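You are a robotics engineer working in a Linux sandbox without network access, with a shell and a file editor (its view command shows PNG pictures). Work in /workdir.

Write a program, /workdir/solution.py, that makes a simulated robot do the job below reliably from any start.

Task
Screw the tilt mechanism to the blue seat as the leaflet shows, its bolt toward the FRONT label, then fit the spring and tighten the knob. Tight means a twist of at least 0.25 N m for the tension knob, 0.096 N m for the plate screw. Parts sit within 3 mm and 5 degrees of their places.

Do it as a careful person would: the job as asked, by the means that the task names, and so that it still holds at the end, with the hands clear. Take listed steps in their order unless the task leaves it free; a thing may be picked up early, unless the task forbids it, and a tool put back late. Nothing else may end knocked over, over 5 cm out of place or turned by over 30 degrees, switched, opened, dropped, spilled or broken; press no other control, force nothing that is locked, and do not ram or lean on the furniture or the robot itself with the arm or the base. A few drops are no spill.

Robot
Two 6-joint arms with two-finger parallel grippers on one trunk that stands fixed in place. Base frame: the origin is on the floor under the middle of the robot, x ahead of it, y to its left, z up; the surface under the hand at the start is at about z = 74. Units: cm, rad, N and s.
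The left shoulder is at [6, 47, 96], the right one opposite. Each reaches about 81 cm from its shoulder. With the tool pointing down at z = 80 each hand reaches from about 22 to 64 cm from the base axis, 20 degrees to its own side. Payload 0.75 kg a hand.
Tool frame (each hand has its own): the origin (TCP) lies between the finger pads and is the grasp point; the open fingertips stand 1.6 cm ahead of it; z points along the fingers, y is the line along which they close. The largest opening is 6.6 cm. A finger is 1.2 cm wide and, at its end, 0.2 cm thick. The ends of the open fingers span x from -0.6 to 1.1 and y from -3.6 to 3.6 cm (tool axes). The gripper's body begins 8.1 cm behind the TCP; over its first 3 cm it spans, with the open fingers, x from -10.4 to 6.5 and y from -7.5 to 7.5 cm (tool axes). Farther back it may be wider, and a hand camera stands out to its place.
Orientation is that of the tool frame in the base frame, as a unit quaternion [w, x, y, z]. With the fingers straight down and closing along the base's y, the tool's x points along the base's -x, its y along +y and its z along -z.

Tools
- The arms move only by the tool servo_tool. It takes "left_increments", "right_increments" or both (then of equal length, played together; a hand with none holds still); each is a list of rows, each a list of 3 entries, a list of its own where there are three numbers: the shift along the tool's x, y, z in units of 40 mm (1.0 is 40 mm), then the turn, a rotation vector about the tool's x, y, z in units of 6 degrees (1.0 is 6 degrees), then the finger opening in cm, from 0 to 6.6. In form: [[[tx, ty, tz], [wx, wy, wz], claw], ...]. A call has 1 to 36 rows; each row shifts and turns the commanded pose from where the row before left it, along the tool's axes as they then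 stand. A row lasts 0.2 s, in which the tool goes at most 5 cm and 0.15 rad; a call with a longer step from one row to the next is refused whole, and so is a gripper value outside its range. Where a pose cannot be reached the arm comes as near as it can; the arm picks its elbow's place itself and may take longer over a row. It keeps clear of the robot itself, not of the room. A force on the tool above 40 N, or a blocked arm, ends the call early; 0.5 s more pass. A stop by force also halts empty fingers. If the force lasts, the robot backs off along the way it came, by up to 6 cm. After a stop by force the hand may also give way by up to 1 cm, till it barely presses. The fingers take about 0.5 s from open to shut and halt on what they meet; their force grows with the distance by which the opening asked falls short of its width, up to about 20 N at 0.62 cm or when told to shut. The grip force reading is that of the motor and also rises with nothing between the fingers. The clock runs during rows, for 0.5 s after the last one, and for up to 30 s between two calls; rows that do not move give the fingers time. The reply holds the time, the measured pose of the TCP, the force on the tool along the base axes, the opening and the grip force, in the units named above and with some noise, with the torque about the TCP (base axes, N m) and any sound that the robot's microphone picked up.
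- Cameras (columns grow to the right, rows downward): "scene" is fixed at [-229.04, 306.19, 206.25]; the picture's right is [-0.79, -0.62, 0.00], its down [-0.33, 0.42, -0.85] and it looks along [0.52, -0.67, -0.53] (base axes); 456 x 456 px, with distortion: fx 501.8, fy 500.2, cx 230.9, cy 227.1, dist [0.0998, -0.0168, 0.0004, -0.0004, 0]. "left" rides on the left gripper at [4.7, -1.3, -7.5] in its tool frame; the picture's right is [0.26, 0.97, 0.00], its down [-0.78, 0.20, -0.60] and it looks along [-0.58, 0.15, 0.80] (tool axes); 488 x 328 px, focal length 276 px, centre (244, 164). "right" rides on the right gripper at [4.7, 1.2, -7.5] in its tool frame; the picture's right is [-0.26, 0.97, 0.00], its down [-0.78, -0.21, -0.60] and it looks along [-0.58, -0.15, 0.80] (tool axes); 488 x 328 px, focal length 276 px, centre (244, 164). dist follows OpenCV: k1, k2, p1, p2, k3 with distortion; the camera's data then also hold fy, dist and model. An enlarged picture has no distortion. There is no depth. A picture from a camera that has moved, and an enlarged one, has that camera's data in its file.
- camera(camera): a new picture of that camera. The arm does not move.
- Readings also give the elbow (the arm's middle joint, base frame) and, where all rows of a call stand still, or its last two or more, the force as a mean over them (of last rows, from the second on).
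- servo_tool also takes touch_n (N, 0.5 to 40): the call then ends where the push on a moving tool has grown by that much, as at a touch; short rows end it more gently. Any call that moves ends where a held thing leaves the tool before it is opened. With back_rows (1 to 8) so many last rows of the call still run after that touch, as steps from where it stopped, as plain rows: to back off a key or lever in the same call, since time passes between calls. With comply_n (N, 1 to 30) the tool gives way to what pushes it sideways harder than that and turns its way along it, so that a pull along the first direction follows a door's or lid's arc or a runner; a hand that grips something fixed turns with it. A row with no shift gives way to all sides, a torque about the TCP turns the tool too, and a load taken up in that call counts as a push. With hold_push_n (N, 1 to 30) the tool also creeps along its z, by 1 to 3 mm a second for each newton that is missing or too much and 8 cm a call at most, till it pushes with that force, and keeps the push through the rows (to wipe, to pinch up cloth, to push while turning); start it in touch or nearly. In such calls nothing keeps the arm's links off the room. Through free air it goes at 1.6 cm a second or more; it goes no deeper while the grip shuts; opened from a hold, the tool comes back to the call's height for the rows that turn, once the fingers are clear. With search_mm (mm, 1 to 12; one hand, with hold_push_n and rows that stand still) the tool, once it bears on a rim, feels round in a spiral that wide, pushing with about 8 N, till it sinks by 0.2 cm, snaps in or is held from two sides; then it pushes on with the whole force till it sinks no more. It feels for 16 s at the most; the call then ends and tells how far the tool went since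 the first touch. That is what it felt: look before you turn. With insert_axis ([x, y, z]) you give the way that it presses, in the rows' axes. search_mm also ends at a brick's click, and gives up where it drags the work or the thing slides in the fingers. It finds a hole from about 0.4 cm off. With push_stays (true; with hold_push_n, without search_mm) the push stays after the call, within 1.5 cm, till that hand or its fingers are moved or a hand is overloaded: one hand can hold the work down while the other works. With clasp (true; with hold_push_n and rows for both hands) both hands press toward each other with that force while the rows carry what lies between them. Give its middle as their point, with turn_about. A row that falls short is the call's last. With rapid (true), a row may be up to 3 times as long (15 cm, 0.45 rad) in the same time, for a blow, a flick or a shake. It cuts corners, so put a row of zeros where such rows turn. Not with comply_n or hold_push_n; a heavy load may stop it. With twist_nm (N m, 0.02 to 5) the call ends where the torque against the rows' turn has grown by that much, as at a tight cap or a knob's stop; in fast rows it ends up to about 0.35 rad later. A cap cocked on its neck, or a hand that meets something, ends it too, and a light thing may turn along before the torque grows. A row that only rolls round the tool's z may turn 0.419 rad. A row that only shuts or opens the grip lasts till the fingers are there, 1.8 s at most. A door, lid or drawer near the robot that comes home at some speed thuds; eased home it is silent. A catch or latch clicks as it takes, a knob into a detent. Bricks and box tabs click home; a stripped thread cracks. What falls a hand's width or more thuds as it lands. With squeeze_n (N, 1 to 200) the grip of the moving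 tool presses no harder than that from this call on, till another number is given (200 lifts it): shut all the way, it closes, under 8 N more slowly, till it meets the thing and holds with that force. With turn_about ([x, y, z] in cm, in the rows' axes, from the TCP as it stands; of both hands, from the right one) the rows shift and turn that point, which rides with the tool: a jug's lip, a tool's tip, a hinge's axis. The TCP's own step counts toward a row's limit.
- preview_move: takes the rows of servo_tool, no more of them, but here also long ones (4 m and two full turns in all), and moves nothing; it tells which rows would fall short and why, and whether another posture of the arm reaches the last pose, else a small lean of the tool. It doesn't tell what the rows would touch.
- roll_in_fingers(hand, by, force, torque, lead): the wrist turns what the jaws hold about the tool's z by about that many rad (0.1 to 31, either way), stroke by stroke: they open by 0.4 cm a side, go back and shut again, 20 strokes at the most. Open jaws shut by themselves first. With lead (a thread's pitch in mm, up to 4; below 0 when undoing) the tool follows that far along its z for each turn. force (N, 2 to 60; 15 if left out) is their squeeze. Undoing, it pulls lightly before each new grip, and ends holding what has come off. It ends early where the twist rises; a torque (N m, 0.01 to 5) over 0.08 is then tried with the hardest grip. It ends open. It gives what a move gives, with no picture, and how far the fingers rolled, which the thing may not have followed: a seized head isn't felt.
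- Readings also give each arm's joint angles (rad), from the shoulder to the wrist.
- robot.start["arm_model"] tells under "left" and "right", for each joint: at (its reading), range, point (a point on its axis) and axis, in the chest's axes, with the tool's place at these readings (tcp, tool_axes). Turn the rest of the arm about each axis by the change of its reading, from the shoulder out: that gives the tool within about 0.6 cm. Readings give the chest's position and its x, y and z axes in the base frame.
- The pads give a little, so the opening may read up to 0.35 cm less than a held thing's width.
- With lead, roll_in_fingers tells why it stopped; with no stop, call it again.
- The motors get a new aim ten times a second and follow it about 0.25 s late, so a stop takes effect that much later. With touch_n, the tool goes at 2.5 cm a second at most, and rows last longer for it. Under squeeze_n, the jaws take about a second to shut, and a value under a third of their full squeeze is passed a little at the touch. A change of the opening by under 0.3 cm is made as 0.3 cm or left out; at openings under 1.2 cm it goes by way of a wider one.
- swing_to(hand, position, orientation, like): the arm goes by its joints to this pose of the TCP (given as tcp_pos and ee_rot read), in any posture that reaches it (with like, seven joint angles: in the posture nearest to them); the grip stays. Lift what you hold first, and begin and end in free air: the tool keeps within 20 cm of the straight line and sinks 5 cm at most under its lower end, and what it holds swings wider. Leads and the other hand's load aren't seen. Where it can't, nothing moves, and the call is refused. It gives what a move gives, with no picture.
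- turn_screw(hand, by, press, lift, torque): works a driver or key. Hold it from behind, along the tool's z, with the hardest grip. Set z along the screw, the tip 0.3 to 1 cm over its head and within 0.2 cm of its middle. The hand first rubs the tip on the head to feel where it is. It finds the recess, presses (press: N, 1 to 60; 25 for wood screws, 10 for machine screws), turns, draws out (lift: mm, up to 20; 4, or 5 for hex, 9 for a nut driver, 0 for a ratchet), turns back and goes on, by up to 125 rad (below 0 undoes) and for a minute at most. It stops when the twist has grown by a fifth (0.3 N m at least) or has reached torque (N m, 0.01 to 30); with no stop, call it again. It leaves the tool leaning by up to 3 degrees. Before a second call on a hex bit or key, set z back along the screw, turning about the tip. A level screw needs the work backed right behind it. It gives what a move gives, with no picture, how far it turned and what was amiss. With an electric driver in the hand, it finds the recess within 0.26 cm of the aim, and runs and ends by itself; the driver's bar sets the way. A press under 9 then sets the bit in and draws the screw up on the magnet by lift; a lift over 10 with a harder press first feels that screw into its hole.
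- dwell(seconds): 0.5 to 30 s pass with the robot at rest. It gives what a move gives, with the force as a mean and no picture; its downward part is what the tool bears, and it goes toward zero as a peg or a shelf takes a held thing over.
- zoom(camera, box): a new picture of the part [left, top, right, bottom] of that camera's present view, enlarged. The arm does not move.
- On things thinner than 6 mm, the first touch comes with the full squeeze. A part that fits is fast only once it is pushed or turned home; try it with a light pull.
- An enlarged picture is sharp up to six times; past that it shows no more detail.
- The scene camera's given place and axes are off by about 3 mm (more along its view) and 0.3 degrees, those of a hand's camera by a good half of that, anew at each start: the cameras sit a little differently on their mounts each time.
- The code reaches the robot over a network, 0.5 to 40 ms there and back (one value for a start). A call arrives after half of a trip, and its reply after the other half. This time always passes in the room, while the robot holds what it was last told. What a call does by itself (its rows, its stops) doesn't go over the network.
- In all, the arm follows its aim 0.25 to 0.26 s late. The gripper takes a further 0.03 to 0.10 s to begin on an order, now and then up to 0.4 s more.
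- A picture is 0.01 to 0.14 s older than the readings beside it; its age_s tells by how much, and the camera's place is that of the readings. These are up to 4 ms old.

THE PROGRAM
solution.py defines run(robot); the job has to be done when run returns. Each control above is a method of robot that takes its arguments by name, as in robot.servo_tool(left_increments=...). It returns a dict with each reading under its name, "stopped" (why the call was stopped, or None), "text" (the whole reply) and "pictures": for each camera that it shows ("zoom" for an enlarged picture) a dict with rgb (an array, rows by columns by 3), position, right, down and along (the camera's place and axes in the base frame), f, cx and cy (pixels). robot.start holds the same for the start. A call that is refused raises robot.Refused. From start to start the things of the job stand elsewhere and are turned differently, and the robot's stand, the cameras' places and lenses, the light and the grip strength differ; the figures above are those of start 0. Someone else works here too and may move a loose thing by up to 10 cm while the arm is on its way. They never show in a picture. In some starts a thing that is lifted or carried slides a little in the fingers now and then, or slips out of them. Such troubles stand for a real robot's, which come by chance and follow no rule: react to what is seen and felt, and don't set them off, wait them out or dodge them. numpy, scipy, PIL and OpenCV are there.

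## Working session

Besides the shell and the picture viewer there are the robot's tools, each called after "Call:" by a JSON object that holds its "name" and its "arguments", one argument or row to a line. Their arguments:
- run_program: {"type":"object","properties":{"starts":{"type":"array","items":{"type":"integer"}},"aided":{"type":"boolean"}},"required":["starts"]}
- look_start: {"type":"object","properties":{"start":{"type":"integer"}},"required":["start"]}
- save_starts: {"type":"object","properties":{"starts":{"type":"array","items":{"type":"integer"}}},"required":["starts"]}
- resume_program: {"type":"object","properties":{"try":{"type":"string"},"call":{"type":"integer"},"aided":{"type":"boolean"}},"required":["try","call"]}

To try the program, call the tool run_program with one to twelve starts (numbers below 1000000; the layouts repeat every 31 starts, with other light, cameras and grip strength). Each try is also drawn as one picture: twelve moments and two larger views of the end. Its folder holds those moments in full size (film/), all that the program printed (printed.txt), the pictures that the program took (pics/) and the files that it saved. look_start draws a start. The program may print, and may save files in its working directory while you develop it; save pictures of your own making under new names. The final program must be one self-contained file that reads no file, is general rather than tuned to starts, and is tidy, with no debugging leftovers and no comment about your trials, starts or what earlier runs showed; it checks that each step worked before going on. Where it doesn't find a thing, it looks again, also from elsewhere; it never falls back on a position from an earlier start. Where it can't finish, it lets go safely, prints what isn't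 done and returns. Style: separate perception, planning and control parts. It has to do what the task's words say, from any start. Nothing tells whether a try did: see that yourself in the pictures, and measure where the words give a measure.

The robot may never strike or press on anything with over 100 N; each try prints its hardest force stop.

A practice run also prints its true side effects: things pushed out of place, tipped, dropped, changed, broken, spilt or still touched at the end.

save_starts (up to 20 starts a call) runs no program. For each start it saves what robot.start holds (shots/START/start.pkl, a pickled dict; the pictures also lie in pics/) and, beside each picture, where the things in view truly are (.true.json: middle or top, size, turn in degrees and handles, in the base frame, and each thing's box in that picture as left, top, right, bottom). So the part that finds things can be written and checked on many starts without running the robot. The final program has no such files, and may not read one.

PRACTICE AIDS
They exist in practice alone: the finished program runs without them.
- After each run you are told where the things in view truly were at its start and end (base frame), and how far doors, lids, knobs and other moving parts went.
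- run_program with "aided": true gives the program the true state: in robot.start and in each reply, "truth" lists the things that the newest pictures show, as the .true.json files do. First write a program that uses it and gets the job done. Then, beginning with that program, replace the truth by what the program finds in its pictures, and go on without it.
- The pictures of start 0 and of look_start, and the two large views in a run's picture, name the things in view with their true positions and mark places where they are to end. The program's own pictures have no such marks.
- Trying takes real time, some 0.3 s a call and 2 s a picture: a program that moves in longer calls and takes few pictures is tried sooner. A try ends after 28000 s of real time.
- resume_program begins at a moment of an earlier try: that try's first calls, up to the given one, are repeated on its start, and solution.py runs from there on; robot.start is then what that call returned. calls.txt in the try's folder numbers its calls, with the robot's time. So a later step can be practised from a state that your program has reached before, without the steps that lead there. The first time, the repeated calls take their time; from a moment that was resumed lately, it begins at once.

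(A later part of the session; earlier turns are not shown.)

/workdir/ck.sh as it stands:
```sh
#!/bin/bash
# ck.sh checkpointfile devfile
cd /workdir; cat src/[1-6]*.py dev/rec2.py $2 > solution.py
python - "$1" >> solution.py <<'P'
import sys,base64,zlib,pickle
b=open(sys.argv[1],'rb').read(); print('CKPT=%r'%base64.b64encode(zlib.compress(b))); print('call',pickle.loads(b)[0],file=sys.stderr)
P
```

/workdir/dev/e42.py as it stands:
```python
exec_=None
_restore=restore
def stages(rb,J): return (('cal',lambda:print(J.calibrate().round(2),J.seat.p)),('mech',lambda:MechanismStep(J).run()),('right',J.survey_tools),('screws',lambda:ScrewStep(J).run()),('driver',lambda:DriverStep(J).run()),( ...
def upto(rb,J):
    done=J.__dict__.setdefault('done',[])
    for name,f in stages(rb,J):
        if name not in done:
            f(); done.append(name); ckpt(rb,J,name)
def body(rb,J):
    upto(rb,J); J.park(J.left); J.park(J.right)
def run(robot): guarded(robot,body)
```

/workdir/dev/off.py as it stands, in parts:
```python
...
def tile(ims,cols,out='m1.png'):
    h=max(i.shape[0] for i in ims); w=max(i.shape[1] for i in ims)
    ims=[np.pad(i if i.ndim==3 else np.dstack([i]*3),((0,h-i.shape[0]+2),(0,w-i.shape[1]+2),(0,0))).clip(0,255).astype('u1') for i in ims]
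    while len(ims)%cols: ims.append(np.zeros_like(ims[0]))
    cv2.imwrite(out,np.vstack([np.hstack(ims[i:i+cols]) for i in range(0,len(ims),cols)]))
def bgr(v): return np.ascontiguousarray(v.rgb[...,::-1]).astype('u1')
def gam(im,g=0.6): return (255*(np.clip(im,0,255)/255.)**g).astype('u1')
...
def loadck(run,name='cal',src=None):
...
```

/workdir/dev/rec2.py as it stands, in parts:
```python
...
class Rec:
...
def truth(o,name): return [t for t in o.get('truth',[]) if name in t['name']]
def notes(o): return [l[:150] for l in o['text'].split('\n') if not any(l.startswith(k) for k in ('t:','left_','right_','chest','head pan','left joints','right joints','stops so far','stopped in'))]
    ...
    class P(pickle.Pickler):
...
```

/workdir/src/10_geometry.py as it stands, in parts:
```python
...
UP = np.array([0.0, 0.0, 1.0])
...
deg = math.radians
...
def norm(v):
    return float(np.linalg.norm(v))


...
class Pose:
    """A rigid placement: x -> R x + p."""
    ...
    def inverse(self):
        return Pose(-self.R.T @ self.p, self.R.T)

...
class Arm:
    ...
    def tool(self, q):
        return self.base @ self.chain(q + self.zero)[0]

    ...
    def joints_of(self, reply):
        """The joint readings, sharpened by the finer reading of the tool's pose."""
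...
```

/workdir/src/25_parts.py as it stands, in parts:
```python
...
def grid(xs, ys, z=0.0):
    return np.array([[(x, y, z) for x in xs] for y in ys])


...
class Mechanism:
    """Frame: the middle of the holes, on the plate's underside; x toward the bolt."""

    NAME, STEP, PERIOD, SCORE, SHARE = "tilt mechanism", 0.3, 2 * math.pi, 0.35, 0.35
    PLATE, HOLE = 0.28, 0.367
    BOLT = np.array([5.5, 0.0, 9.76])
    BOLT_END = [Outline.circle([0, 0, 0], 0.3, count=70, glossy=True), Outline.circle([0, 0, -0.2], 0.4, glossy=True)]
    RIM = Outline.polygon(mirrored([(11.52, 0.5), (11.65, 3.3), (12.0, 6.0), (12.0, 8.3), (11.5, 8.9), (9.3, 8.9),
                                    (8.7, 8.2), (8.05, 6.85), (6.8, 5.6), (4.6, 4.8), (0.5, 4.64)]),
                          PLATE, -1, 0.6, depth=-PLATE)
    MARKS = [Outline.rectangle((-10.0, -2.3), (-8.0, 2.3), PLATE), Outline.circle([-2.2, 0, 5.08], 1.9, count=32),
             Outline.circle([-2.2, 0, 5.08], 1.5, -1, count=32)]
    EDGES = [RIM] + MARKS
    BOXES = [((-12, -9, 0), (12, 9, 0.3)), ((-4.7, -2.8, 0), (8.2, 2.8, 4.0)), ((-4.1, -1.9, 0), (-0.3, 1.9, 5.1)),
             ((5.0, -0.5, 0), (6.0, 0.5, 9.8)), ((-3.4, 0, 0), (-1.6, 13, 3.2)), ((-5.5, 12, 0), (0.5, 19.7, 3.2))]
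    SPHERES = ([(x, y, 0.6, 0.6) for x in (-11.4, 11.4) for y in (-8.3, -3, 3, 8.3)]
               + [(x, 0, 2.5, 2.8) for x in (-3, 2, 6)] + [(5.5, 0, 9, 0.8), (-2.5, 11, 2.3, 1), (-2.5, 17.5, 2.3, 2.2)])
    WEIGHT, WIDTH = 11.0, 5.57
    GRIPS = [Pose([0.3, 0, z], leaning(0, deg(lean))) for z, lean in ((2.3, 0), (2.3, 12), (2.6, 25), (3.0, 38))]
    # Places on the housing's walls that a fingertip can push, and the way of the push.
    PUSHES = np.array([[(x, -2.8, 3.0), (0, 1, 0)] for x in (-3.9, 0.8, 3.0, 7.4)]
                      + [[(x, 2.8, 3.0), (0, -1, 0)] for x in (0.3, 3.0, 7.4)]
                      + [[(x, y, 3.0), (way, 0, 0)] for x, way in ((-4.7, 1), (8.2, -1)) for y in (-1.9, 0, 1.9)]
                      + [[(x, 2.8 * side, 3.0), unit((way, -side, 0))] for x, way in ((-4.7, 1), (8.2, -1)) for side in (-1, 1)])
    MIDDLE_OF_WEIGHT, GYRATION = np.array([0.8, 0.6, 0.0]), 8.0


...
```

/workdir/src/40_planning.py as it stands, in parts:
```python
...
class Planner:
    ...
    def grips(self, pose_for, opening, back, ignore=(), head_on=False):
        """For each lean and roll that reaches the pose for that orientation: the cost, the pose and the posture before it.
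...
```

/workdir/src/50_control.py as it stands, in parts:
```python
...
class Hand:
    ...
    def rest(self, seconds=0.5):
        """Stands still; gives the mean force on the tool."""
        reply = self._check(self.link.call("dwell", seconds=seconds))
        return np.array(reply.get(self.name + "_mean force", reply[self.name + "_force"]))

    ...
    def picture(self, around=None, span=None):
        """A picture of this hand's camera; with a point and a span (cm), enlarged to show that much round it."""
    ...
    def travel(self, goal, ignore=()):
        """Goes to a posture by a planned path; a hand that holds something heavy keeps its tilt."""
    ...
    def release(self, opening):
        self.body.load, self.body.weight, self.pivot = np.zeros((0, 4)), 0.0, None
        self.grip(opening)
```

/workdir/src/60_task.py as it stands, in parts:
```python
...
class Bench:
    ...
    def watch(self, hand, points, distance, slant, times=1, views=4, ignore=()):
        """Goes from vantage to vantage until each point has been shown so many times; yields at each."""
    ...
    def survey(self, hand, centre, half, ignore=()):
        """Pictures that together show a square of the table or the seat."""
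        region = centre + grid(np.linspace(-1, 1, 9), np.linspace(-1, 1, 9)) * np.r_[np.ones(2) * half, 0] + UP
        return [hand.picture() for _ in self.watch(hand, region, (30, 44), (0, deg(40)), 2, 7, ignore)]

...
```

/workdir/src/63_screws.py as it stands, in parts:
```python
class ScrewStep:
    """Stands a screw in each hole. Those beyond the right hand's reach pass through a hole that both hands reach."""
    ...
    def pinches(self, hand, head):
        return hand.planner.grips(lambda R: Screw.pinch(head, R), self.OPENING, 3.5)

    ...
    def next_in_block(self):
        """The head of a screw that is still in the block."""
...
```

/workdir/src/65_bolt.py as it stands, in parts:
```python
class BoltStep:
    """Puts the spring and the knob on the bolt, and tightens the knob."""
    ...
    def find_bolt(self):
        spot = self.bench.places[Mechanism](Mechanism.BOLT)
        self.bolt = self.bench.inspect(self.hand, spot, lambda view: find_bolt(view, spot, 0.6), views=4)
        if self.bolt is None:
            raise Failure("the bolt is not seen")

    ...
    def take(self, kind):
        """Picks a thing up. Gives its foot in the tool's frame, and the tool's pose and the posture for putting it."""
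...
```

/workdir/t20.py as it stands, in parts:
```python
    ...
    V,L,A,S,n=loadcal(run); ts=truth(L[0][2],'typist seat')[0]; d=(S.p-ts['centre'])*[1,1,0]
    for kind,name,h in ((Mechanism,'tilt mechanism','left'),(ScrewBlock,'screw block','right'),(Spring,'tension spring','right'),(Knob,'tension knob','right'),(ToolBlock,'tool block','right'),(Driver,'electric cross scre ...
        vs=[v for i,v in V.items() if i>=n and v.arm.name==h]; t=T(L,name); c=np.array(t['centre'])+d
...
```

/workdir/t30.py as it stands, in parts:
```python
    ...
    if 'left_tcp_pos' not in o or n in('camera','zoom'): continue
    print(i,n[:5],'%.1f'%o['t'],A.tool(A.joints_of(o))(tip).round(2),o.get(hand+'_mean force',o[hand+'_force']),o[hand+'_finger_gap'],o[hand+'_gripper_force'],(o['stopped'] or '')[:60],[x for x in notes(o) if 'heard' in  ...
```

```bash
cd /workdir && for s in 34 51 32; do echo == $s; grep -v '^    \|^  File\|^$\|plan\|measure\|press\|shove' runs/079_start$s/o.txt | sed 's/  */ /g' | cut -c1-140 | tail -42; done
```

```text
== 34
#745 sink 3 True hole-nut [ 0.007 -0.087] [0.017 0. 0.613] [-0.043 0.022 -0.627]
#754 head 0.81 [-0.1 0.02 0. ]
#754 stands 3 [48.508 -5.756 81.1 ]
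#756 bring left 1 [ 0.386 -0.479 -0.788] [ 0.539 -0.297 -0.788]
#765 at [ 0.029 -0.023 0.048]
#766 gap 0.96 [ 0.05 0.03 -0.004]
#780 sink 1 True hole-nut [-0.064 -0.037] [0.029 0.009 0.62 ] [ 0.05 0.109 -0.629]
#789 head 0.79 [-0.08 0. 0. ]
#789 stands 1 [63.514 15.234 81.1 ]
#794 head 0.96 [-0.08 -0.04 0. ]
#794 bring right 3 [ 0.237 0.104 -0.966] [ 0.186 0.18 -0.966]
#803 at [-0.195 -0.032 -0.113]
#804 gap 0.96 [-0.216 -0.001 -0.135]
#818 sink 3 True hole-nut [ 0.007 -0.087] [-0.013 0.019 0.601] [-0.022 0.04 -0.66 ]
#827 head 0.79 [-0.06 0.04 0. ]
#827 stands 3 [48.548 -5.736 81.1 ]
#829 bring left 2 [ 0.285 -0.353 -0.891] [ 0.364 -0.271 -0.891]
#844 at [-0.053 -0.037 -0.039]
#845 gap 0.96 [-0.034 0.013 -0.047]
#857 sink 2 False hole-nut [-0.064 -0.088] [-0.014 0.029 0.566] [ 0.194 -0.07 -0.122]
#863 sink 2 True hole-nut [-0.064 -0.088] [ 0.026 -0.012 0.652] [-0.001 0.058 -0.683]
#872 head 0.85 [-0.08 0.18 0. ]
#872 stands 2 [48.514 15.404 81.1 ]
#877 head 0.96 [-0.24 -0.02 0. ]
#877 bring right 0 [ 0.369 0.493 -0.788] [ 0.431 0.44 -0.788]
#885 at [-0.005 0.03 -0.016]
#886 gap 0.96 [ 0.046 0.102 -0.037]
#890 REFUSED swing_to it found no way there; nothing moved
#892 REFUSED swing_to it found no way there; nothing moved
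#898 sink 0 False hole-nut [ 0.007 -0.037] [-0.011 0.026 0.69 ] [-0.002 0.172 0.271]
#903 sink 0 False hole-nut [ 0.007 -0.037] [0.019 0.025 0.551] [0.132 0.232 0.275]
#908 sink 0 False hole-nut [ 0.007 -0.037] [0.023 0.028 0.536] [0.111 0.093 0.262]
#914 sink 0 True hole-nut [ 0.007 -0.037] [-0.002 -0.001 0.648] [-0.054 -0.039 -0.721]
#924 head 0.77 [-0.12 0. 0. ]
#924 stands 0 [63.488 -5.766 81.1 ]
#927 head 0.98 [-0.34 -0.1 0. ]
#927 bring right 3 [ 0.219 0.138 -0.966] [ 0.186 0.18 -0.966]
#937 at [-0.124 0.032 -0.132]
#938 gap 0.96 [-0.071 -0.019 -0.154]
#949 sink 3 False hole-nut [ 0.007 -0.087] [-0.011 -0.005 0.561] [0.028 0.085 0.229]
#953 Traceback (most recent call last):
#953 real 750 s, 954 calls
== 51
#103 checkpoint cal call 103 t 122.4 cpu 11
#142 gap 5.6 [0.105 0.018 0.074] [ 0.052 -0.032 0.034]
#148 lies [ 0.08 -0.283 0.658] 0.005201616566430811
#164 MISS 0.26951128930861346
#199 pushed right [ 0.175 0.167 -0.97 ] [-0.688 0.725 0. ] 0.15 of 0.17 [-0.085 0.089 0. 0. 0. -0.007]
#218 MISS 0.12540484274584493
#219 checkpoint mech call 219 t 260.6 cpu 21
#244 checkpoint right call 244 t 290.2 cpu 26
#244 [99. 0.2 0.1 0.7] [ 0.3 99. 0.6 0.1] 2 [1, 0, 3, 2]
#248 head 0.96 [0. 0.08 0. ]
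#248 bring right 2 [ 0.113 -0.44 -0.891] [ 0.227 0.393 -0.891]
#259 at [-0.052 0.024 0.009]
#260 gap 0.98 [-0.01 0.013 -0.032]
#273 sink 2 True hole-nut [ 0.037 -0.085] [-0.001 -0.008 0.635] [-0.038 0.044 -0.603]
#282 head 0.82 [0.02 0.02 0. ]
#282 stands 2 [39.103 10.161 81.1 ]
#285 bring left 1 [ 0.173 -0.193 -0.966] [ 0.204 -0.159 -0.966]
#293 at [ 0.029 0.039 -0.029]
#294 gap 0.98 [ 0.013 0.01 -0.067]
#305 sink 1 True hole-nut [ 0.038 -0.047] [ 0.012 -0.017 0.585] [ 0.022 0.024 -0.649]
#314 head 0.86 [0.02 0.02 0. ]
#314 stands 1 [54.095 9.659 81.1 ]
#319 head 0.95 [-0.02 0.04 0. ]
#319 bring right 0 [-0.222 -0.132 -0.966] [ 0.256 -0.036 -0.966]
#327 at [0.038 0.017 0.032]
#328 gap 0.98 [-0.086 0.038 -0.091]
#341 sink 0 True hole-nut [ 0.092 -0.048] [ 0.003 -0.014 0.643] [-0.026 0.014 -0.575]
#350 head 0.80 [ 0. -0.04 0. ]
#350 stands 0 [ 53.373 -11.389 81.1 ]
#354 head 0.96 [0. 0. 0.]
#354 bring right 3 [ 0. 0. -1.] [ 0. 0. -1.]
#363 at [-0.019 0.056 0.023]
#364 gap 0.98 [-0.063 0.017 -0.051]
#376 sink 3 True hole-nut [ 0.091 -0.087] [-0.006 0.009 0.586] [-0.037 0.057 -0.722]
#385 head 0.86 [-0.04 0.02 0. ]
#385 stands 3 [ 38.341 -10.827 81.1 ]
#388 head 0.97 [-0.18 -0.08 0. ]
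#388 bring right 2 [ 0.403 -0.209 -0.891] [ 0.227 0.393 -0.891]
#398 at [ 0.015 -0.004 -0.01 ]
#399 gap 0.98 [-0.046 -0.073 -0.112]
#405 Traceback (most recent call last):
#405 real 332 s, 406 calls
== 32
#752 stands 0 [68.484 -3.968 81.1 ]
#756 head 0.96 [0. 0. 0.]
#756 bring right 3 [ 0.441 0.106 -0.891] [ 0.335 0.306 -0.891]
#766 at [-0.01 -0.007 0.035]
#767 gap 0.97 [ 0.028 -0.015 -0.02 ]
#783 sink 3 True hole-nut [0.03 0.072] [ 0.025 -0.024 0.608] [-0.118 0.077 -0.685]
#792 head 0.83 [-0.04 0.08 0. ]
#792 stands 3 [53.509 -3.556 81.1 ]
#793 checkpoint screws call 793 t 809.4 cpu 63
#800 driver None
#800 driver (array([-0.173, 0.022, -0. ]), -0.003042437448772084)
#810 gap 4.28 [ 0.243 0.599 1.877 -2.784 0.731 -0.147] [0.032 0.065 0.002]
#818 lifted [0.182 0.116 9.096] [-0.003 -0.004 1. ] [ 0.241 0.391 1.85 -2.66 0.513 -0.293] [False]
#818 drive right 3 (np.float64(0.0), array([ 0.774, 0.506, 1.623, -2.529, 0.415, -0.436]), array([False]))
#821 REFUSED swing_to it found no way there; nothing moved
#822 REFUSED swing_to it found no way there; nothing moved
#824 REFUSED swing_to it found no way there; nothing moved
#824 REFUSED swing_to it found no way there; nothing moved
#826 REFUSED swing_to it found no way there; nothing moved
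#828 REFUSED swing_to it found no way there; nothing moved
#828 REFUSED swing_to it found no way there; nothing moved
#830 REFUSED swing_to it found no way there; nothing moved
#832 REFUSED swing_to it found no way there; nothing moved
#836 body 0.68
#837 bit 0.71 [ 0.03 -0.06 0. ]
#837 look [ 0.076 0.07 -0.032] [ 0.157 -0.334 2.303]
#837 head 0.84 [-0.08 0.04 0. ]
#846 hover 0.023179686238535707 [0.014 0.018 0.345]
#867 out 3 [0.008 0.068 0.768] 0.05645558946652163
#869 drive right 0 (np.float64(0.3691946982163935), array([ 0.67 , 0.948, 0.792, -1.271, 0.419, -1.687]), array([ True]))
#873 body 0.65
#874 bit 0.65 [-0.01 -0.028 0. ]
#874 look [-0.023 0.069 -0.004] [ 0.112 -0.098 -0.28 ]
#874 head 0.81 [ 0.04 -0.02 0. ]
#883 hover 0.04326177523396709 [ 0.034 -0.027 0.353]
#900 out 3 [0.061 0.14 0.971] 0.03712984534952235
#904 body 0.68
#905 bit 0.69 [-0.004 -0.047 -0.001]
#905 look [ 0.006 0.095 -0.008] [ 0.431 -0.056 -0.188]
#906 REFUSED swing_to it found no way there; nothing moved
#909 Traceback (most recent call last):
#909 real 744 s, 910 calls
```

```bash
cd /workdir && cat > t35.py <<'E'
exec(open('dev/off.py').read())
run,ck,src,hn,lo,hi=sys.argv[1:7]; what=sys.argv[7] if len(sys.argv)>7 else None
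J,V,L=loadck("runs/"+run,ck,"runs/"+src); h=getattr(J,hn)
for i in range(int(lo),int(hi)+1):
    if i not in L: break
    n,kw,o=L[i]
    if 'left_tcp_pos' not in o or n in('camera','zoom'): print(i,n); continue
    q=h.arm.joints_of(o); P=h.arm.tool(q); c=np.delete(kw['like'],2) if kw.get('hand')==hn else None
    tt=sorted(truth(o,what),key=lambda t:norm(t['centre']-P.p))[:1] if what else []
    print(i,n[:5],o['t'],P.p.round(2),*(('q',q.round(2),None if c is None else ((c-q)*1000).round().astype(int)) if not what else ()),'F',o.get(hn+'_mean force',o[hn+'_force']),o[hn+'_finger_gap'],(o['stopped'] or '')[20:50],[x[:40] for x in notes(o) if 'heard' in x] or '',*[(t['centre'],t.get('tilt'),P.inverse()(t['centre']).round(1)) for t in tt])
E
python t35.py 079_start34 right 079_start34 right 935 954 'plate screw' | sed 's/  */ /g'; python t35.py 079_start51 right 079_start51 right 397 406 'plate screw'| sed 's/  */ /g'; python t35.py 079_start32 screws 079_start32 right 899 910| sed 's/  */ /g'
```

```text
935 swing 981.5 [ 43.47 -24.17 80.06] F [0.1, 0.6, -2.4] 2.37 ([43.8, -23.5, 76.2], 0, array([0.4, 0.4, 3.9]))
936 swing 982.3 [ 42.9 -23.68 78.92] F [1.1, 1.0, 1.0] 2.37 ([43.8, -23.5, 76.2], 0, array([-0.1, -0.3, 2.8]))
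937 swing 983.0 [ 42.81 -23.67 78.05] F [0.2, 0.6, 2.2] 2.37 ([43.8, -23.5, 76.2], 0, array([-0.4, -0.4, 2. ]))
938 servo 984.3 [ 42.85 -23.71 78.02] F [0.92, 0.48, 1.15] 0.96 ([43.9, -23.5, 76.2], 1, array([-0.5, -0.4, 2. ]))
939 swing 985.1 [ 42.82 -23.74 78.31] F [-0.4, -0.1, -2.4] 0.96 ([43.8, -23.5, 76.5], 1, array([-0.5, -0.3, 2. ]))
940 swing 985.8 [ 42.77 -23.76 78.85] F [0.3, 0.3, -2.2] 0.96 ([43.8, -23.5, 77.0], 1, array([-0.5, -0.3, 2. ]))
941 swing 986.6 [ 42.75 -23.8 79.43] F [-0.7, 0.2, -2.4] 0.96 ([43.8, -23.5, 77.6], 1, array([-0.5, -0.3, 2. ]))
942 swing 987.4 [ 42.8 -23.78 81.35] F [-1.0, -0.3, -2.2] 0.96 ([43.8, -23.5, 79.5], 1, array([-0.5, -0.3, 2. ]))
943 swing 988.7 [ 49.46 -16.24 84.29] F [-3.4, -2.1, 0.6] 0.96 ([50.7, -16.0, 82.5], 6, array([-0.5, -0.4, 2.1]))
944 swing 990.0 [48.2 -5.77 85.59] F [-4.4, -3.9, 0.2] 0.96 ([49.3, -5.5, 83.7], 1, array([-0.5, -0.6, 2.1]))
945 swing 990.7 [49.44 -6.46 85.65] F [2.3, 1.9, 0.7] 0.96 ([50.5, -6.2, 83.8], 2, array([-0.4, -0.5, 2. ]))
946 swing 991.5 [48.31 -5.96 83.28] F [1.2, 0.5, 0.6] 0.96 ([49.4, -5.7, 81.5], 1, array([-0.5, -0.6, 2. ]))
947 swing 992.3 [49.18 -6.79 84.24] F [1.3, 0.2, -2.4] 0.96 ([50.2, -6.5, 82.4], 1, array([-0.4, -0.5, 2. ]))
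948 swing 993.1 [48.37 -6.04 83.23] F [1.4, 0.9, 1.1] 0.96 ([49.4, -5.8, 81.4], 1, array([-0.4, -0.5, 2. ]))
949 swing 993.8 [48.4 -5.96 82.9 ] F [-2.2, -1.6, 6.1] 0.96 ([49.5, -5.7, 81.1], 1, array([-0.5, -0.6, 2. ]))
950 swing 994.6 [48.42 -5.95 83.33] F [1.3, 0.5, -2.2] 0.96 ([49.5, -5.7, 81.5], 1, array([-0.4, -0.6, 2. ]))
951 swing 995.3 [48.48 -6.01 83.64] F [0.7, -0.3, -3.0] 0.96 ([49.5, -5.7, 81.8], 1, array([-0.4, -0.5, 2. ]))
952 swing 996.1 [49.36 -6.61 84.65] F [-1.0, -1.1, -1.9] 0.99 ([50.1, -6.1, 81.1], 2, array([ 0.1, -0.1, 3.7]))
953 swing 996.8 [49.5 -6.59 84.69] F [1.9, 0.5, 0.1] 0.0 : the held thing left the tool ([50.1, -6.1, 81.1], 1, array([ 0.2, -0. , 3.7]))
397 swing 438.7 [ 30.01 -24.39 78.94] F [0.6, 0.6, 1.9] 2.42 ([30.3, -24.3, 76.2], 0, array([1.1, 0.2, 2.5]))
398 swing 439.4 [ 29.99 -24.38 78.12] F [-0.1, 1.5, 2.0] 2.42 ([30.3, -24.3, 76.2], 0, array([0.7, 0.2, 1.8]))
399 servo 440.7 [ 29.93 -24.45 78.01] F [0.0, -0.61, 2.49] 0.98 ([30.2, -24.4, 76.2], 1, array([0.6, 0.2, 1.7]))
400 swing 441.5 [ 29.82 -24.54 78.28] F [0.6, 1.2, -3.1] 0.98 ([30.1, -24.5, 76.4], 0, array([0.6, 0.2, 1.8]))
401 swing 442.2 [ 29.81 -24.57 78.72] F [0.1, 0.5, -2.8] 0.98 ([30.1, -24.5, 76.9], 0, array([0.6, 0.2, 1.7]))
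402 swing 443.0 [ 29.77 -24.67 79.28] F [-0.5, -0.1, -3.3] 0.98 ([30.1, -24.6, 77.5], 0, array([0.6, 0.2, 1.7]))
403 swing 443.7 [ 29.77 -24.62 81.29] F [-0.7, -1.0, -3.5] 0.98 ([30.1, -24.6, 79.5], 1, array([0.6, 0.2, 1.7]))
404 swing 445.9 [ 27.96 -12.6 89.06] F [-2.2, -2.8, 0.6] 0.98 ([26.9, -12.3, 87.4], 43, array([0.6, 0.2, 1.9]))
405 swing 447.3 [33.87 -2.34 85.96] F [4.2, 4.5, -1.5] 0.0 : the held thing left the tool ([33.6, -1.5, 80.2], 79, array([0. , 0.1, 5.8]))
899 swing 911.8 [68.17 -3.37 94.9 ] q [ 0.66 0.98 0.85 -1.5 0.35 -1.49] [ 5 -36 -27 4 10 -12] F [-1.0, -1.7, -4.0] 4.18 
900 swing 912.6 [68.29 -3.33 95.5 ] q [ 0.67 0.98 0.83 -1.42 0.36 -1.57] [ 3 -37 -22 8 1 -11] F [-2.6, -1.4, -4.2] 4.18 
901 swing 913.6 [68.35 -3.12 96.53] q [ 0.67 0.98 0.78 -1.25 0.38 -1.75] [ 3 -36 -27 1 2 -4] F [-1.4, -1.4, -4.3] 4.18 
902 swing 914.6 [68.6 -2.98 98.37] q [ 0.67 0.98 0.7 -1. 0.42 -2.02] [ 2 -41 -29 9 3 -15] F [-1.4, -2.5, -4.8] 4.18 
903 dwell 915.6 [68.61 -2.98 98.45] q [ 0.67 0.98 0.7 -1. 0.42 -2.02] None F [-1.07, -1.5, -4.46] 4.18 
904 camera
905 zoom
906 swing 916.5 [68.61 -2.98 98.49] q [ 0.67 0.98 0.7 -1. 0.42 -2.02] None F [-1.9, -1.6, -3.9] 4.18 
907 swing 920.5 [ 67.66 0.82 111.04] q [ 0.59 0.98 0.55 -1.09 -0.12 -2.21] [ -3 -33 -15 -17 -11 24] F [0.4, 1.8, -3.0] 4.18 
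908 swing 921.8 [ 62.02 1.4 116.18] q [ 0.51 1.03 0.39 -1.24 -0.67 -2.33] [ -3 -83 3 20 -7 -8] F [10.9, 7.4, -6.2] 4.18 
909 swing 923.3 [ 58.2 0.02 112.66] q [ 0.46 1.04 0.4 -1.4 -1.02 -2.36] [-105 -107 -269 -41 -758 -300] F [-0.7, 0.1, -3.2] 4.18 : the arm was blocked; the com 
```

```bash
cd /workdir && cat > t57.py <<'E'
exec(open('dev/off.py').read())
for run in sys.argv[1:]:
    J,V,L=loadck(run,'cal'); print(run)
    for h in (J.left,J.right):
        prev=None; n0=0; k=h.name; out=[]
        for i,(n,kw,o) in L.items():
            if 'left_tcp_pos' not in o or n in('camera','zoom'): continue
            g=o[k+'_finger_gap']; f=o[k+'_gripper_force']; P=h.arm.tool(h.arm.joints_of(o))
            if g>0.3 and f>8:
                name='plate screw' if g<1.3 else 'spring' if g<3.3 else 'electric cross screwdriver' if g<4.6 else 'knob' if g<5.45 else 'mechanism'
                tt=sorted([t for t in truth(o,name) if 'shaft' not in t['name']],key=lambda t:norm(t['centre']-P.p))[:1]
                if prev is None: n0=i; t0=o['t']; rec=[]
                if tt and norm(tt[0]['centre']-P.p)<9: rec.append((i,P.inverse()(tt[0]['centre'])))
                prev=name
            elif prev:
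                j=[(b[0],(b[1]-a[1]).round(1).tolist()) for a,b in zip(rec,rec[1:]) if norm(b[1]-a[1])>0.3]
                out.append('%s@%d %ds%s%s'%(prev[:5],n0,o['t']-t0,'' if rec else '?',j or '')); prev=None
        print('  ',k,'; '.join(x for x in out if not x.startswith('knob') or '[' in x or out.index(x)==[y[:4] for y in out].index('knob')))
E
python t57.py runs/079_* | cut -c1-700
```

```text
runs/079_start19
   left mecha@139 19s; plate@592 11s; plate@666 15s; elect@954 81s
   right plate@551 11s; plate@629 11s; plate@707 30s; plate@763 23s; elect@819 122s[(869, [-0.3, -0.0, 0.1]), (931, [-0.5, -0.0, 0.1])]; elect@1044 32s[(1052, [-0.3, 0.1, -0.1])]; sprin@1103 23s; knob@1155 18s; knob@1203 8s[(1204, [0.2, -0.1, -0.2])]; knob@1208 8s[(1209, [0.2, -0.2, -0.2])]; knob@1213 8s[(1214, [0.1, -0.2, -0.2])]; knob@1253 8s[(1254, [0.2, -0.1, -0.2])]; knob@1258 8s[(1259, [0.2, -0.2, -0.2])]; knob@1288 8s[(1289, [0.2, -0.1, -0.2])]
runs/079_start32
   left mecha@196 17s; plate@576 10s[(581, [-0.3, 0.1, 0.1]), (582, [0.4, 0.0, -0.1])]; plate@642 13s
   right plate@499 41s; plate@609 10s; plate@683 48s[(688, [-0.1, -0.3, 0.1])]; plate@767 14s
runs/079_start34
   left mecha@139 23s[(142, [0.2, 0.8, -0.2]), (143, [0.6, 0.3, -0.4])]; plate@766 14s[(771, [0.2, 0.0, 0.3]), (772, [0.1, -0.2, 0.2]), (773, [-0.3, 0.2, -0.1]), (774, [-0.3, -0.3, -0.2])]; plate@845 16s
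   right plate@733 11s; plate@804 13s; plate@886 24s; plate@938 11s
runs/079_start42
   left mecha@157 19s[(160, [-0.1, 0.4, 0.0])]; plate@295 14s; elect@540 76s[(579, [0.0, -0.3, -0.2])]
   right plate@261 12s; plate@331 12s[(336, [0.2, 0.5, 0.1]), (337, [0.4, 0.1, 0.2]), (338, [0.4, -0.3, 0.1])]; plate@368 15s[(373, [-0.5, 0.4, 0.6])]; plate@404 11s; elect@440 90s[(450, [-0.0, 0.4, -0.1]), (523, [-0.5, 0.1, -0.2]), (524, [0.3, 0.4, 0.0]), (527, [0.4, -0.7, -0.0]), (528, [-0.1, 0.4, -0.1])]; elect@626 25s[(634, [0.0, -0.3, 0.2]), (635, [0.3, 0.0, 0.1]), (636, [-0.2, -0.8, -0.3])]; sprin@672 19s; knob@727 17s; knob@772 29s[(773, [-0.4, -0.0, -0.0]), (774, [-0.1, 0.5, -0.0]), (775, [0.5, 0.1, -0.1])]; knob@781 29s[(782, [-0.5, -0.1, -0.0]), (783, [-0.1, 0.5, -0.0]), (784, [0.5, 0.1, -0.0])]; knob@790 29s[(791, [-0.5, -0.1, -0.0]), (792, [-0.1, 0.6, -0.0]), (793, [0.6, 0.1, -0.
runs/079_start51
   left mecha@142 19s[(144, [0.3, 0.0, 0.6])]; plate@294 10s
   right plate@260 13s[(265, [-0.2, 0.3, 0.0]), (266, [-0.3, -0.1, 0.1])]; plate@328 3s; plate@333 8s; plate@364 11s; plate@399 6s
runs/079_start53
   left mecha@140 18s; plate@232 10s[(237, [-0.3, 0.0, 0.2]), (238, [0.4, 0.1, -0.1])]
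   right plate@198 12s; plate@266 12s; plate@300 13s[(307, [-0.3, -0.3, -0.2])]; plate@335 9s; elect@370 141s[(412, [0.2, 0.4, 0.1]), (413, [-0.6, -0.4, 0.0])]; sprin@554 19s; knob@604 17s; knob@646 29s[(647, [0.2, 0.5, -0.0]), (648, [0.5, -0.2, -0.0]), (649, [-0.2, -0.5, -0.0])]; knob@655 29s[(656, [0.2, 0.5, -0.0]), (657, [0.5, -0.1, -0.0]), (658, [-0.2, -0.5, 0.0])]; knob@664 29s[(665, [0.2, 0.5, -0.0]), (666, [0.5, -0.1, -0.0]), (667, [-0.2, -0.5, 0.1])]; knob@673 29s[(674, [0.1, 0.5, -0.1]), (675, [0.5, -0.1, -0.0]), (676, [-0.1, -0.5, 0.1])]; knob@682 29s[(683, [0.2, 0.5, -0.0]), (684, [0.5, -0.1, -0.0]), (685, [-0.2, -0.5, 0.1])]; knob@691 29s[(692, [0.1, 0.5, -0.0]), (693, [0.6, -0.1
```

```bash
cd /workdir && cat dev/e42.py - > dev/e43.py <<'E'
def seen(J,h,spot,tag):
    print(tag,'at',spot.round(1))
    pts=spot+grid(np.linspace(-9,9,5),np.linspace(-9,9,5))
    for _ in J.watch(h,pts,(22,30),(0,deg(25)),2,3): v=h.picture(); print('   wide')
def close(J,h,name):
    for t in truth(J.link.reading,name):
        c=np.array(t['centre'],float); print('   ',name,c,t.get('yaw'),t.get('tilt'))
        if t.get('tilt',0)>20 and c[2]>70:
            for _ in J.watch(h,c+grid([-1,1],[-1,1],0.3),(14,24),(0,deg(25)),2,2): h.picture(c,7.0 if 'screw' in name else 10); print('   zoom')
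def body(rb,J):
    S=ScrewStep(J); h=J.right; s=J.seat
    spots=[np.r_[s.p[0]-12,-24,80],s([8,-12,5]),s([-2,-6,4.5]),np.r_[s.p[0]-24,-12,79]]
    for spot in spots:
        slot,head=S.next_in_block(); takes=S.pinches(h,head); c,goal,over=min(takes.values(),key=lambda t:t[0])
        S.take(h,head,goal,over); S.stock.remove(slot)
        q=min(S.pinches(h,spot-3.5*UP).values(),key=lambda t:t[0]-(t[1].R[2,2]>-0.95))[2]
        h.travel(q); h.release(2.4); h.rest(2.0)
        seen(J,h,spot*[1,1,0]+UP*(80 if spot[2]>81 else 74),'screw')
    h.rest(); T=[t for t in truth(J.link.reading,'plate screw')]
    for spot in spots:
        for _ in J.watch(h,spot+grid([-5,5],[-5,5]),(26,34),(0,deg(25)),1,1): h.picture()
        h.rest(); close(J,h,'plate screw')
    B=BoltStep(J); B.find_bolt()
    for kind,spot in ((Spring,s([14,-6,9])),(Knob,s([13,6,10]))):
        B.take(kind); q=min(h.planner.grips(lambda R:Pose(spot,R),kind.OPENING,1).values(),key=lambda t:t[0]-2*(-0.95<t[1].R[2,2]<-0.8))[2]
        h.travel(q); h.release(6.6); h.rest(3.0)
        for v in J.survey(h,spot*[1,1,0]+UP*77,14): pass
        seen(J,h,spot*[1,1,0]+UP*77,kind.NAME); h.rest(); close(J,h,kind.NAME)
E
./ck.sh runs/079_start53/right.ck dev/e43.py
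```

```text
call 183
```

Call:
{"name": "resume_program", "arguments": {
  "try": "079_start53",
  "call": 183,
  "aided": true
}}

```text
start 53: the program ran to its end; ended at 220 s after 0 calls; force stops 0; side effects: none; picture: runs/080_start53/film.png
truly, at the start (base frame, cm): blue typist seat middle [42.8, -1.5, 76.9], turned -96.0 degrees; tilt mechanism middle [48.8, 36.5, 78.9], turned -111.0 degrees; tension spring middle [32.2, -26.6, 76.0], turned -133.0 degrees; tension knob middle [33.2, -36.2, 76.4], turned -166.0 degrees; electric cross screwdriver middle [45.9, -40.2, 89.9], turned -122.0 degrees; way bar (green end pushed in: it drives in; red: o middle [45.5, -40.0, 84.8], slid to 0.5 (shut -0.5, open 0.5); tool block middle [48.2, -36.7, 77.5], turned -122.0 degrees
truly, at the end (base frame, cm): blue typist seat middle [42.8, -1.5, 76.9], turned -96.0 degrees; tilt mechanism middle [48.0, -2.0, 84.7], turned -96.0 degrees; tension spring middle [32.2, -26.6, 76.0], turned -133.0 degrees; tension knob middle [33.2, -36.2, 76.4], turned -166.0 degrees; plate screw middle [25.3, -29.8, 76.2], turned -93.0 degrees; electric cross screwdriver middle [45.9, -40.2, 89.9], turned -122.0 degrees; way bar (green end pushed in: it drives in; red: o middle [45.5, -40.0, 84.8], slid to 0.5 (shut -0.5, open 0.5); cross screwdriver middle [50.4, -33.2, 84.1], turned -122.0 degrees; tool block middle [48.2, -36.7, 77.5], turned -122.0 degrees; screw block middle [25.2, -31.5, 75.0], turned -93.0 degrees
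truly, parts that move: way bar (green end pushed in: it drives in; red: o slides from -5 (shut) to 5 (open) mm: 5 at the start, 5 to 5 on the way, 5 at the end
RecursionError('maximum recursion depth exceeded')
```

```bash
cd /workdir && sed -i '1,2d' dev/e42.py dev/e43.py && ./ck.sh runs/079_start53/right.ck dev/e43.py
```

```text
call 183
```

Call:
{"name": "resume_program", "arguments": {
  "try": "079_start53",
  "call": 183,
  "aided": true
}}

```text
start 53: the program ran to its end; ended at 458 s after 241 calls; force stops 0; side effects: none; picture: runs/081_start53/film.png
truly, at the start (base frame, cm): blue typist seat middle [42.8, -1.5, 76.9], turned -96.0 degrees; tilt mechanism middle [48.8, 36.5, 78.9], turned -111.0 degrees; tension spring middle [32.2, -26.6, 76.0], turned -133.0 degrees; tension knob middle [33.2, -36.2, 76.4], turned -166.0 degrees; electric cross screwdriver middle [45.9, -40.2, 89.9], turned -122.0 degrees; way bar (green end pushed in: it drives in; red: o middle [45.5, -40.0, 84.8], slid to 0.5 (shut -0.5, open 0.5); tool block middle [48.2, -36.7, 77.5], turned -122.0 degrees
truly, at the end (base frame, cm): blue typist seat middle [42.8, -1.5, 76.9], turned -96.0 degrees; tilt mechanism middle [48.0, -2.0, 84.7], turned -96.0 degrees; tension spring middle [32.1, -26.1, 76.0], turned -131.0 degrees; tension knob middle [33.2, -36.2, 76.4], turned -166.0 degrees; plate screw middle [29.2, -24.9, 74.4], turned 73.0 degrees; tool block middle [48.2, -36.7, 77.5], turned -122.0 degrees; cross screwdriver middle [50.4, -33.2, 84.1], turned -122.0 degrees; electric cross screwdriver middle [45.9, -40.2, 89.9], turned -122.0 degrees
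truly, parts that move: way bar (green end pushed in: it drives in; red: o slides from -5 (shut) to 5 (open) mm: 5 at the start, 5 to 5 on the way, 5 at the end
Dropped('right hand: stopped in row 5 (right hand): the held thing left the tool; the commanded pose is now the measured one')
```

```bash
cd /workdir && grep -v 'wide\|zoom\|head 0' runs/081_start53/o.txt | sed 's/  */ /g' | cut -c1-140 | grep -v '^ ' | tail -42; python t35.py 081_start53 right 079_start53 right 417 426 spring | sed 's/  */ /g'; cat > t58.py <<'E'
exec(open('dev/off.py').read())
J,V,L=loadck('runs/081_start53','right','runs/079_start53')
W=[int(l.split()[0][1:]) for l in open('runs/081_start53/o.txt') if 'wide' in l]; Z=[int(l.split()[0][1:]) for l in open('runs/081_start53/o.txt') if 'zoom' in l]
print(W,Z)
ims=[cv2.putText(gam(bgr(V[i]),0.8),str(i),(5,20),0,0.6,(0,0,255)) for i in W[::2][:4]+Z[:12][::1] if i in V]
tile([cv2.resize(i,None,fx=.75,fy=.75,interpolation=cv2.INTER_AREA) for i in ims],4)
E
python t58.py
```

```text
#195 at [-0.021 0.02 0.02 ]
#196 gap 0.95 [-0.064 0.022 -0.022]
#205 screw at [ 31.2 -24. 74. ]
#232 at [-0.05 0.018 -0.024]
#233 gap 0.95 [-0.075 0.008 -0.07 ]
#242 screw at [30.5 -8.3 80. ]
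#261 at [ 0.008 -0.025 0.008]
#262 gap 0.97 [-0.022 -0.049 -0.033]
#270 screw at [37.4 1.1 80. ]
#297 at [-0.034 0.031 -0. ]
#298 gap 0.97 [-0.042 0.026 -0.04 ]
#304 REFUSED swing_to it found no way there; nothing moved
#305 REFUSED swing_to it found no way there; nothing moved
#306 REFUSED swing_to it found no way there; nothing moved
#306 REFUSED swing_to it found no way there; nothing moved
#307 REFUSED swing_to it found no way there; nothing moved
#310 screw at [ 19.2 -12. 74. ]
#327 plate screw [ 19.1 -10.4 5. ] 159.0 80
#327 plate screw [ 29.2 -24.9 74.4] 73.0 79
#338 plate screw [34.4 -0.9 80.2] -57.0 79
#344 plate screw [30.4 -7.5 80.2] -45.0 79
#352 plate screw [ 29.2 -24.9 74.4] 73.0 79
#364 plate screw [34.4 -0.9 80.2] -57.0 79
#370 plate screw [30.4 -7.5 80.2] -45.0 79
#376 plate screw [ 29.2 -24.9 74.4] 73.0 79
#387 plate screw [30.4 -7.5 80.2] -45.0 79
#394 plate screw [ 29.2 -24.9 74.4] 73.0 79
#404 bolt 0.82 [0. 0. 0.]
#412 take spring [ 0. 0. -1.] [ 0. 0. -1.] 0.011913214978876013
#414 stands 0.68
#417 at [ 0.009 0.014 -0.039]
#418 gap 2.83 [ 0.042 -0.013 -0.058]
#419 Traceback (most recent call last):
<run_path>.Dropped: right hand: stopped in row 5 (right hand): the held thing left the tool; the commanded pose is now the measured one

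#419 real 181 s, 237 calls
417 servo 455.1 [ 32.61 -26.64 76.66] F [0.6, 0.2, 0.9] 5.0 ([32.2, -26.6, 76.0], 0, array([0.3, 0.2, 0.7]))
418 servo 456.4 [ 32.64 -26.67 76.64] F [-0.31, 0.11, 5.86] 2.83 ([32.3, -26.6, 76.0], 0, array([0.3, 0.2, 0.6]))
419 servo 458.0 [ 32.57 -26.66 80.55] F [-0.3, -0.5, -2.0] 0.0 ght hand): the held thing left ([32.1, -26.1, 76.0], 0, array([0.1, 0.7, 4.6]))
[209, 213, 219, 246, 249, 252, 275, 279, 282, 314, 318, 322] [330, 334, 341, 344, 347, 352, 356, 359, 367, 370, 373, 376, 379, 383, 390, 394, 397, 401]
```

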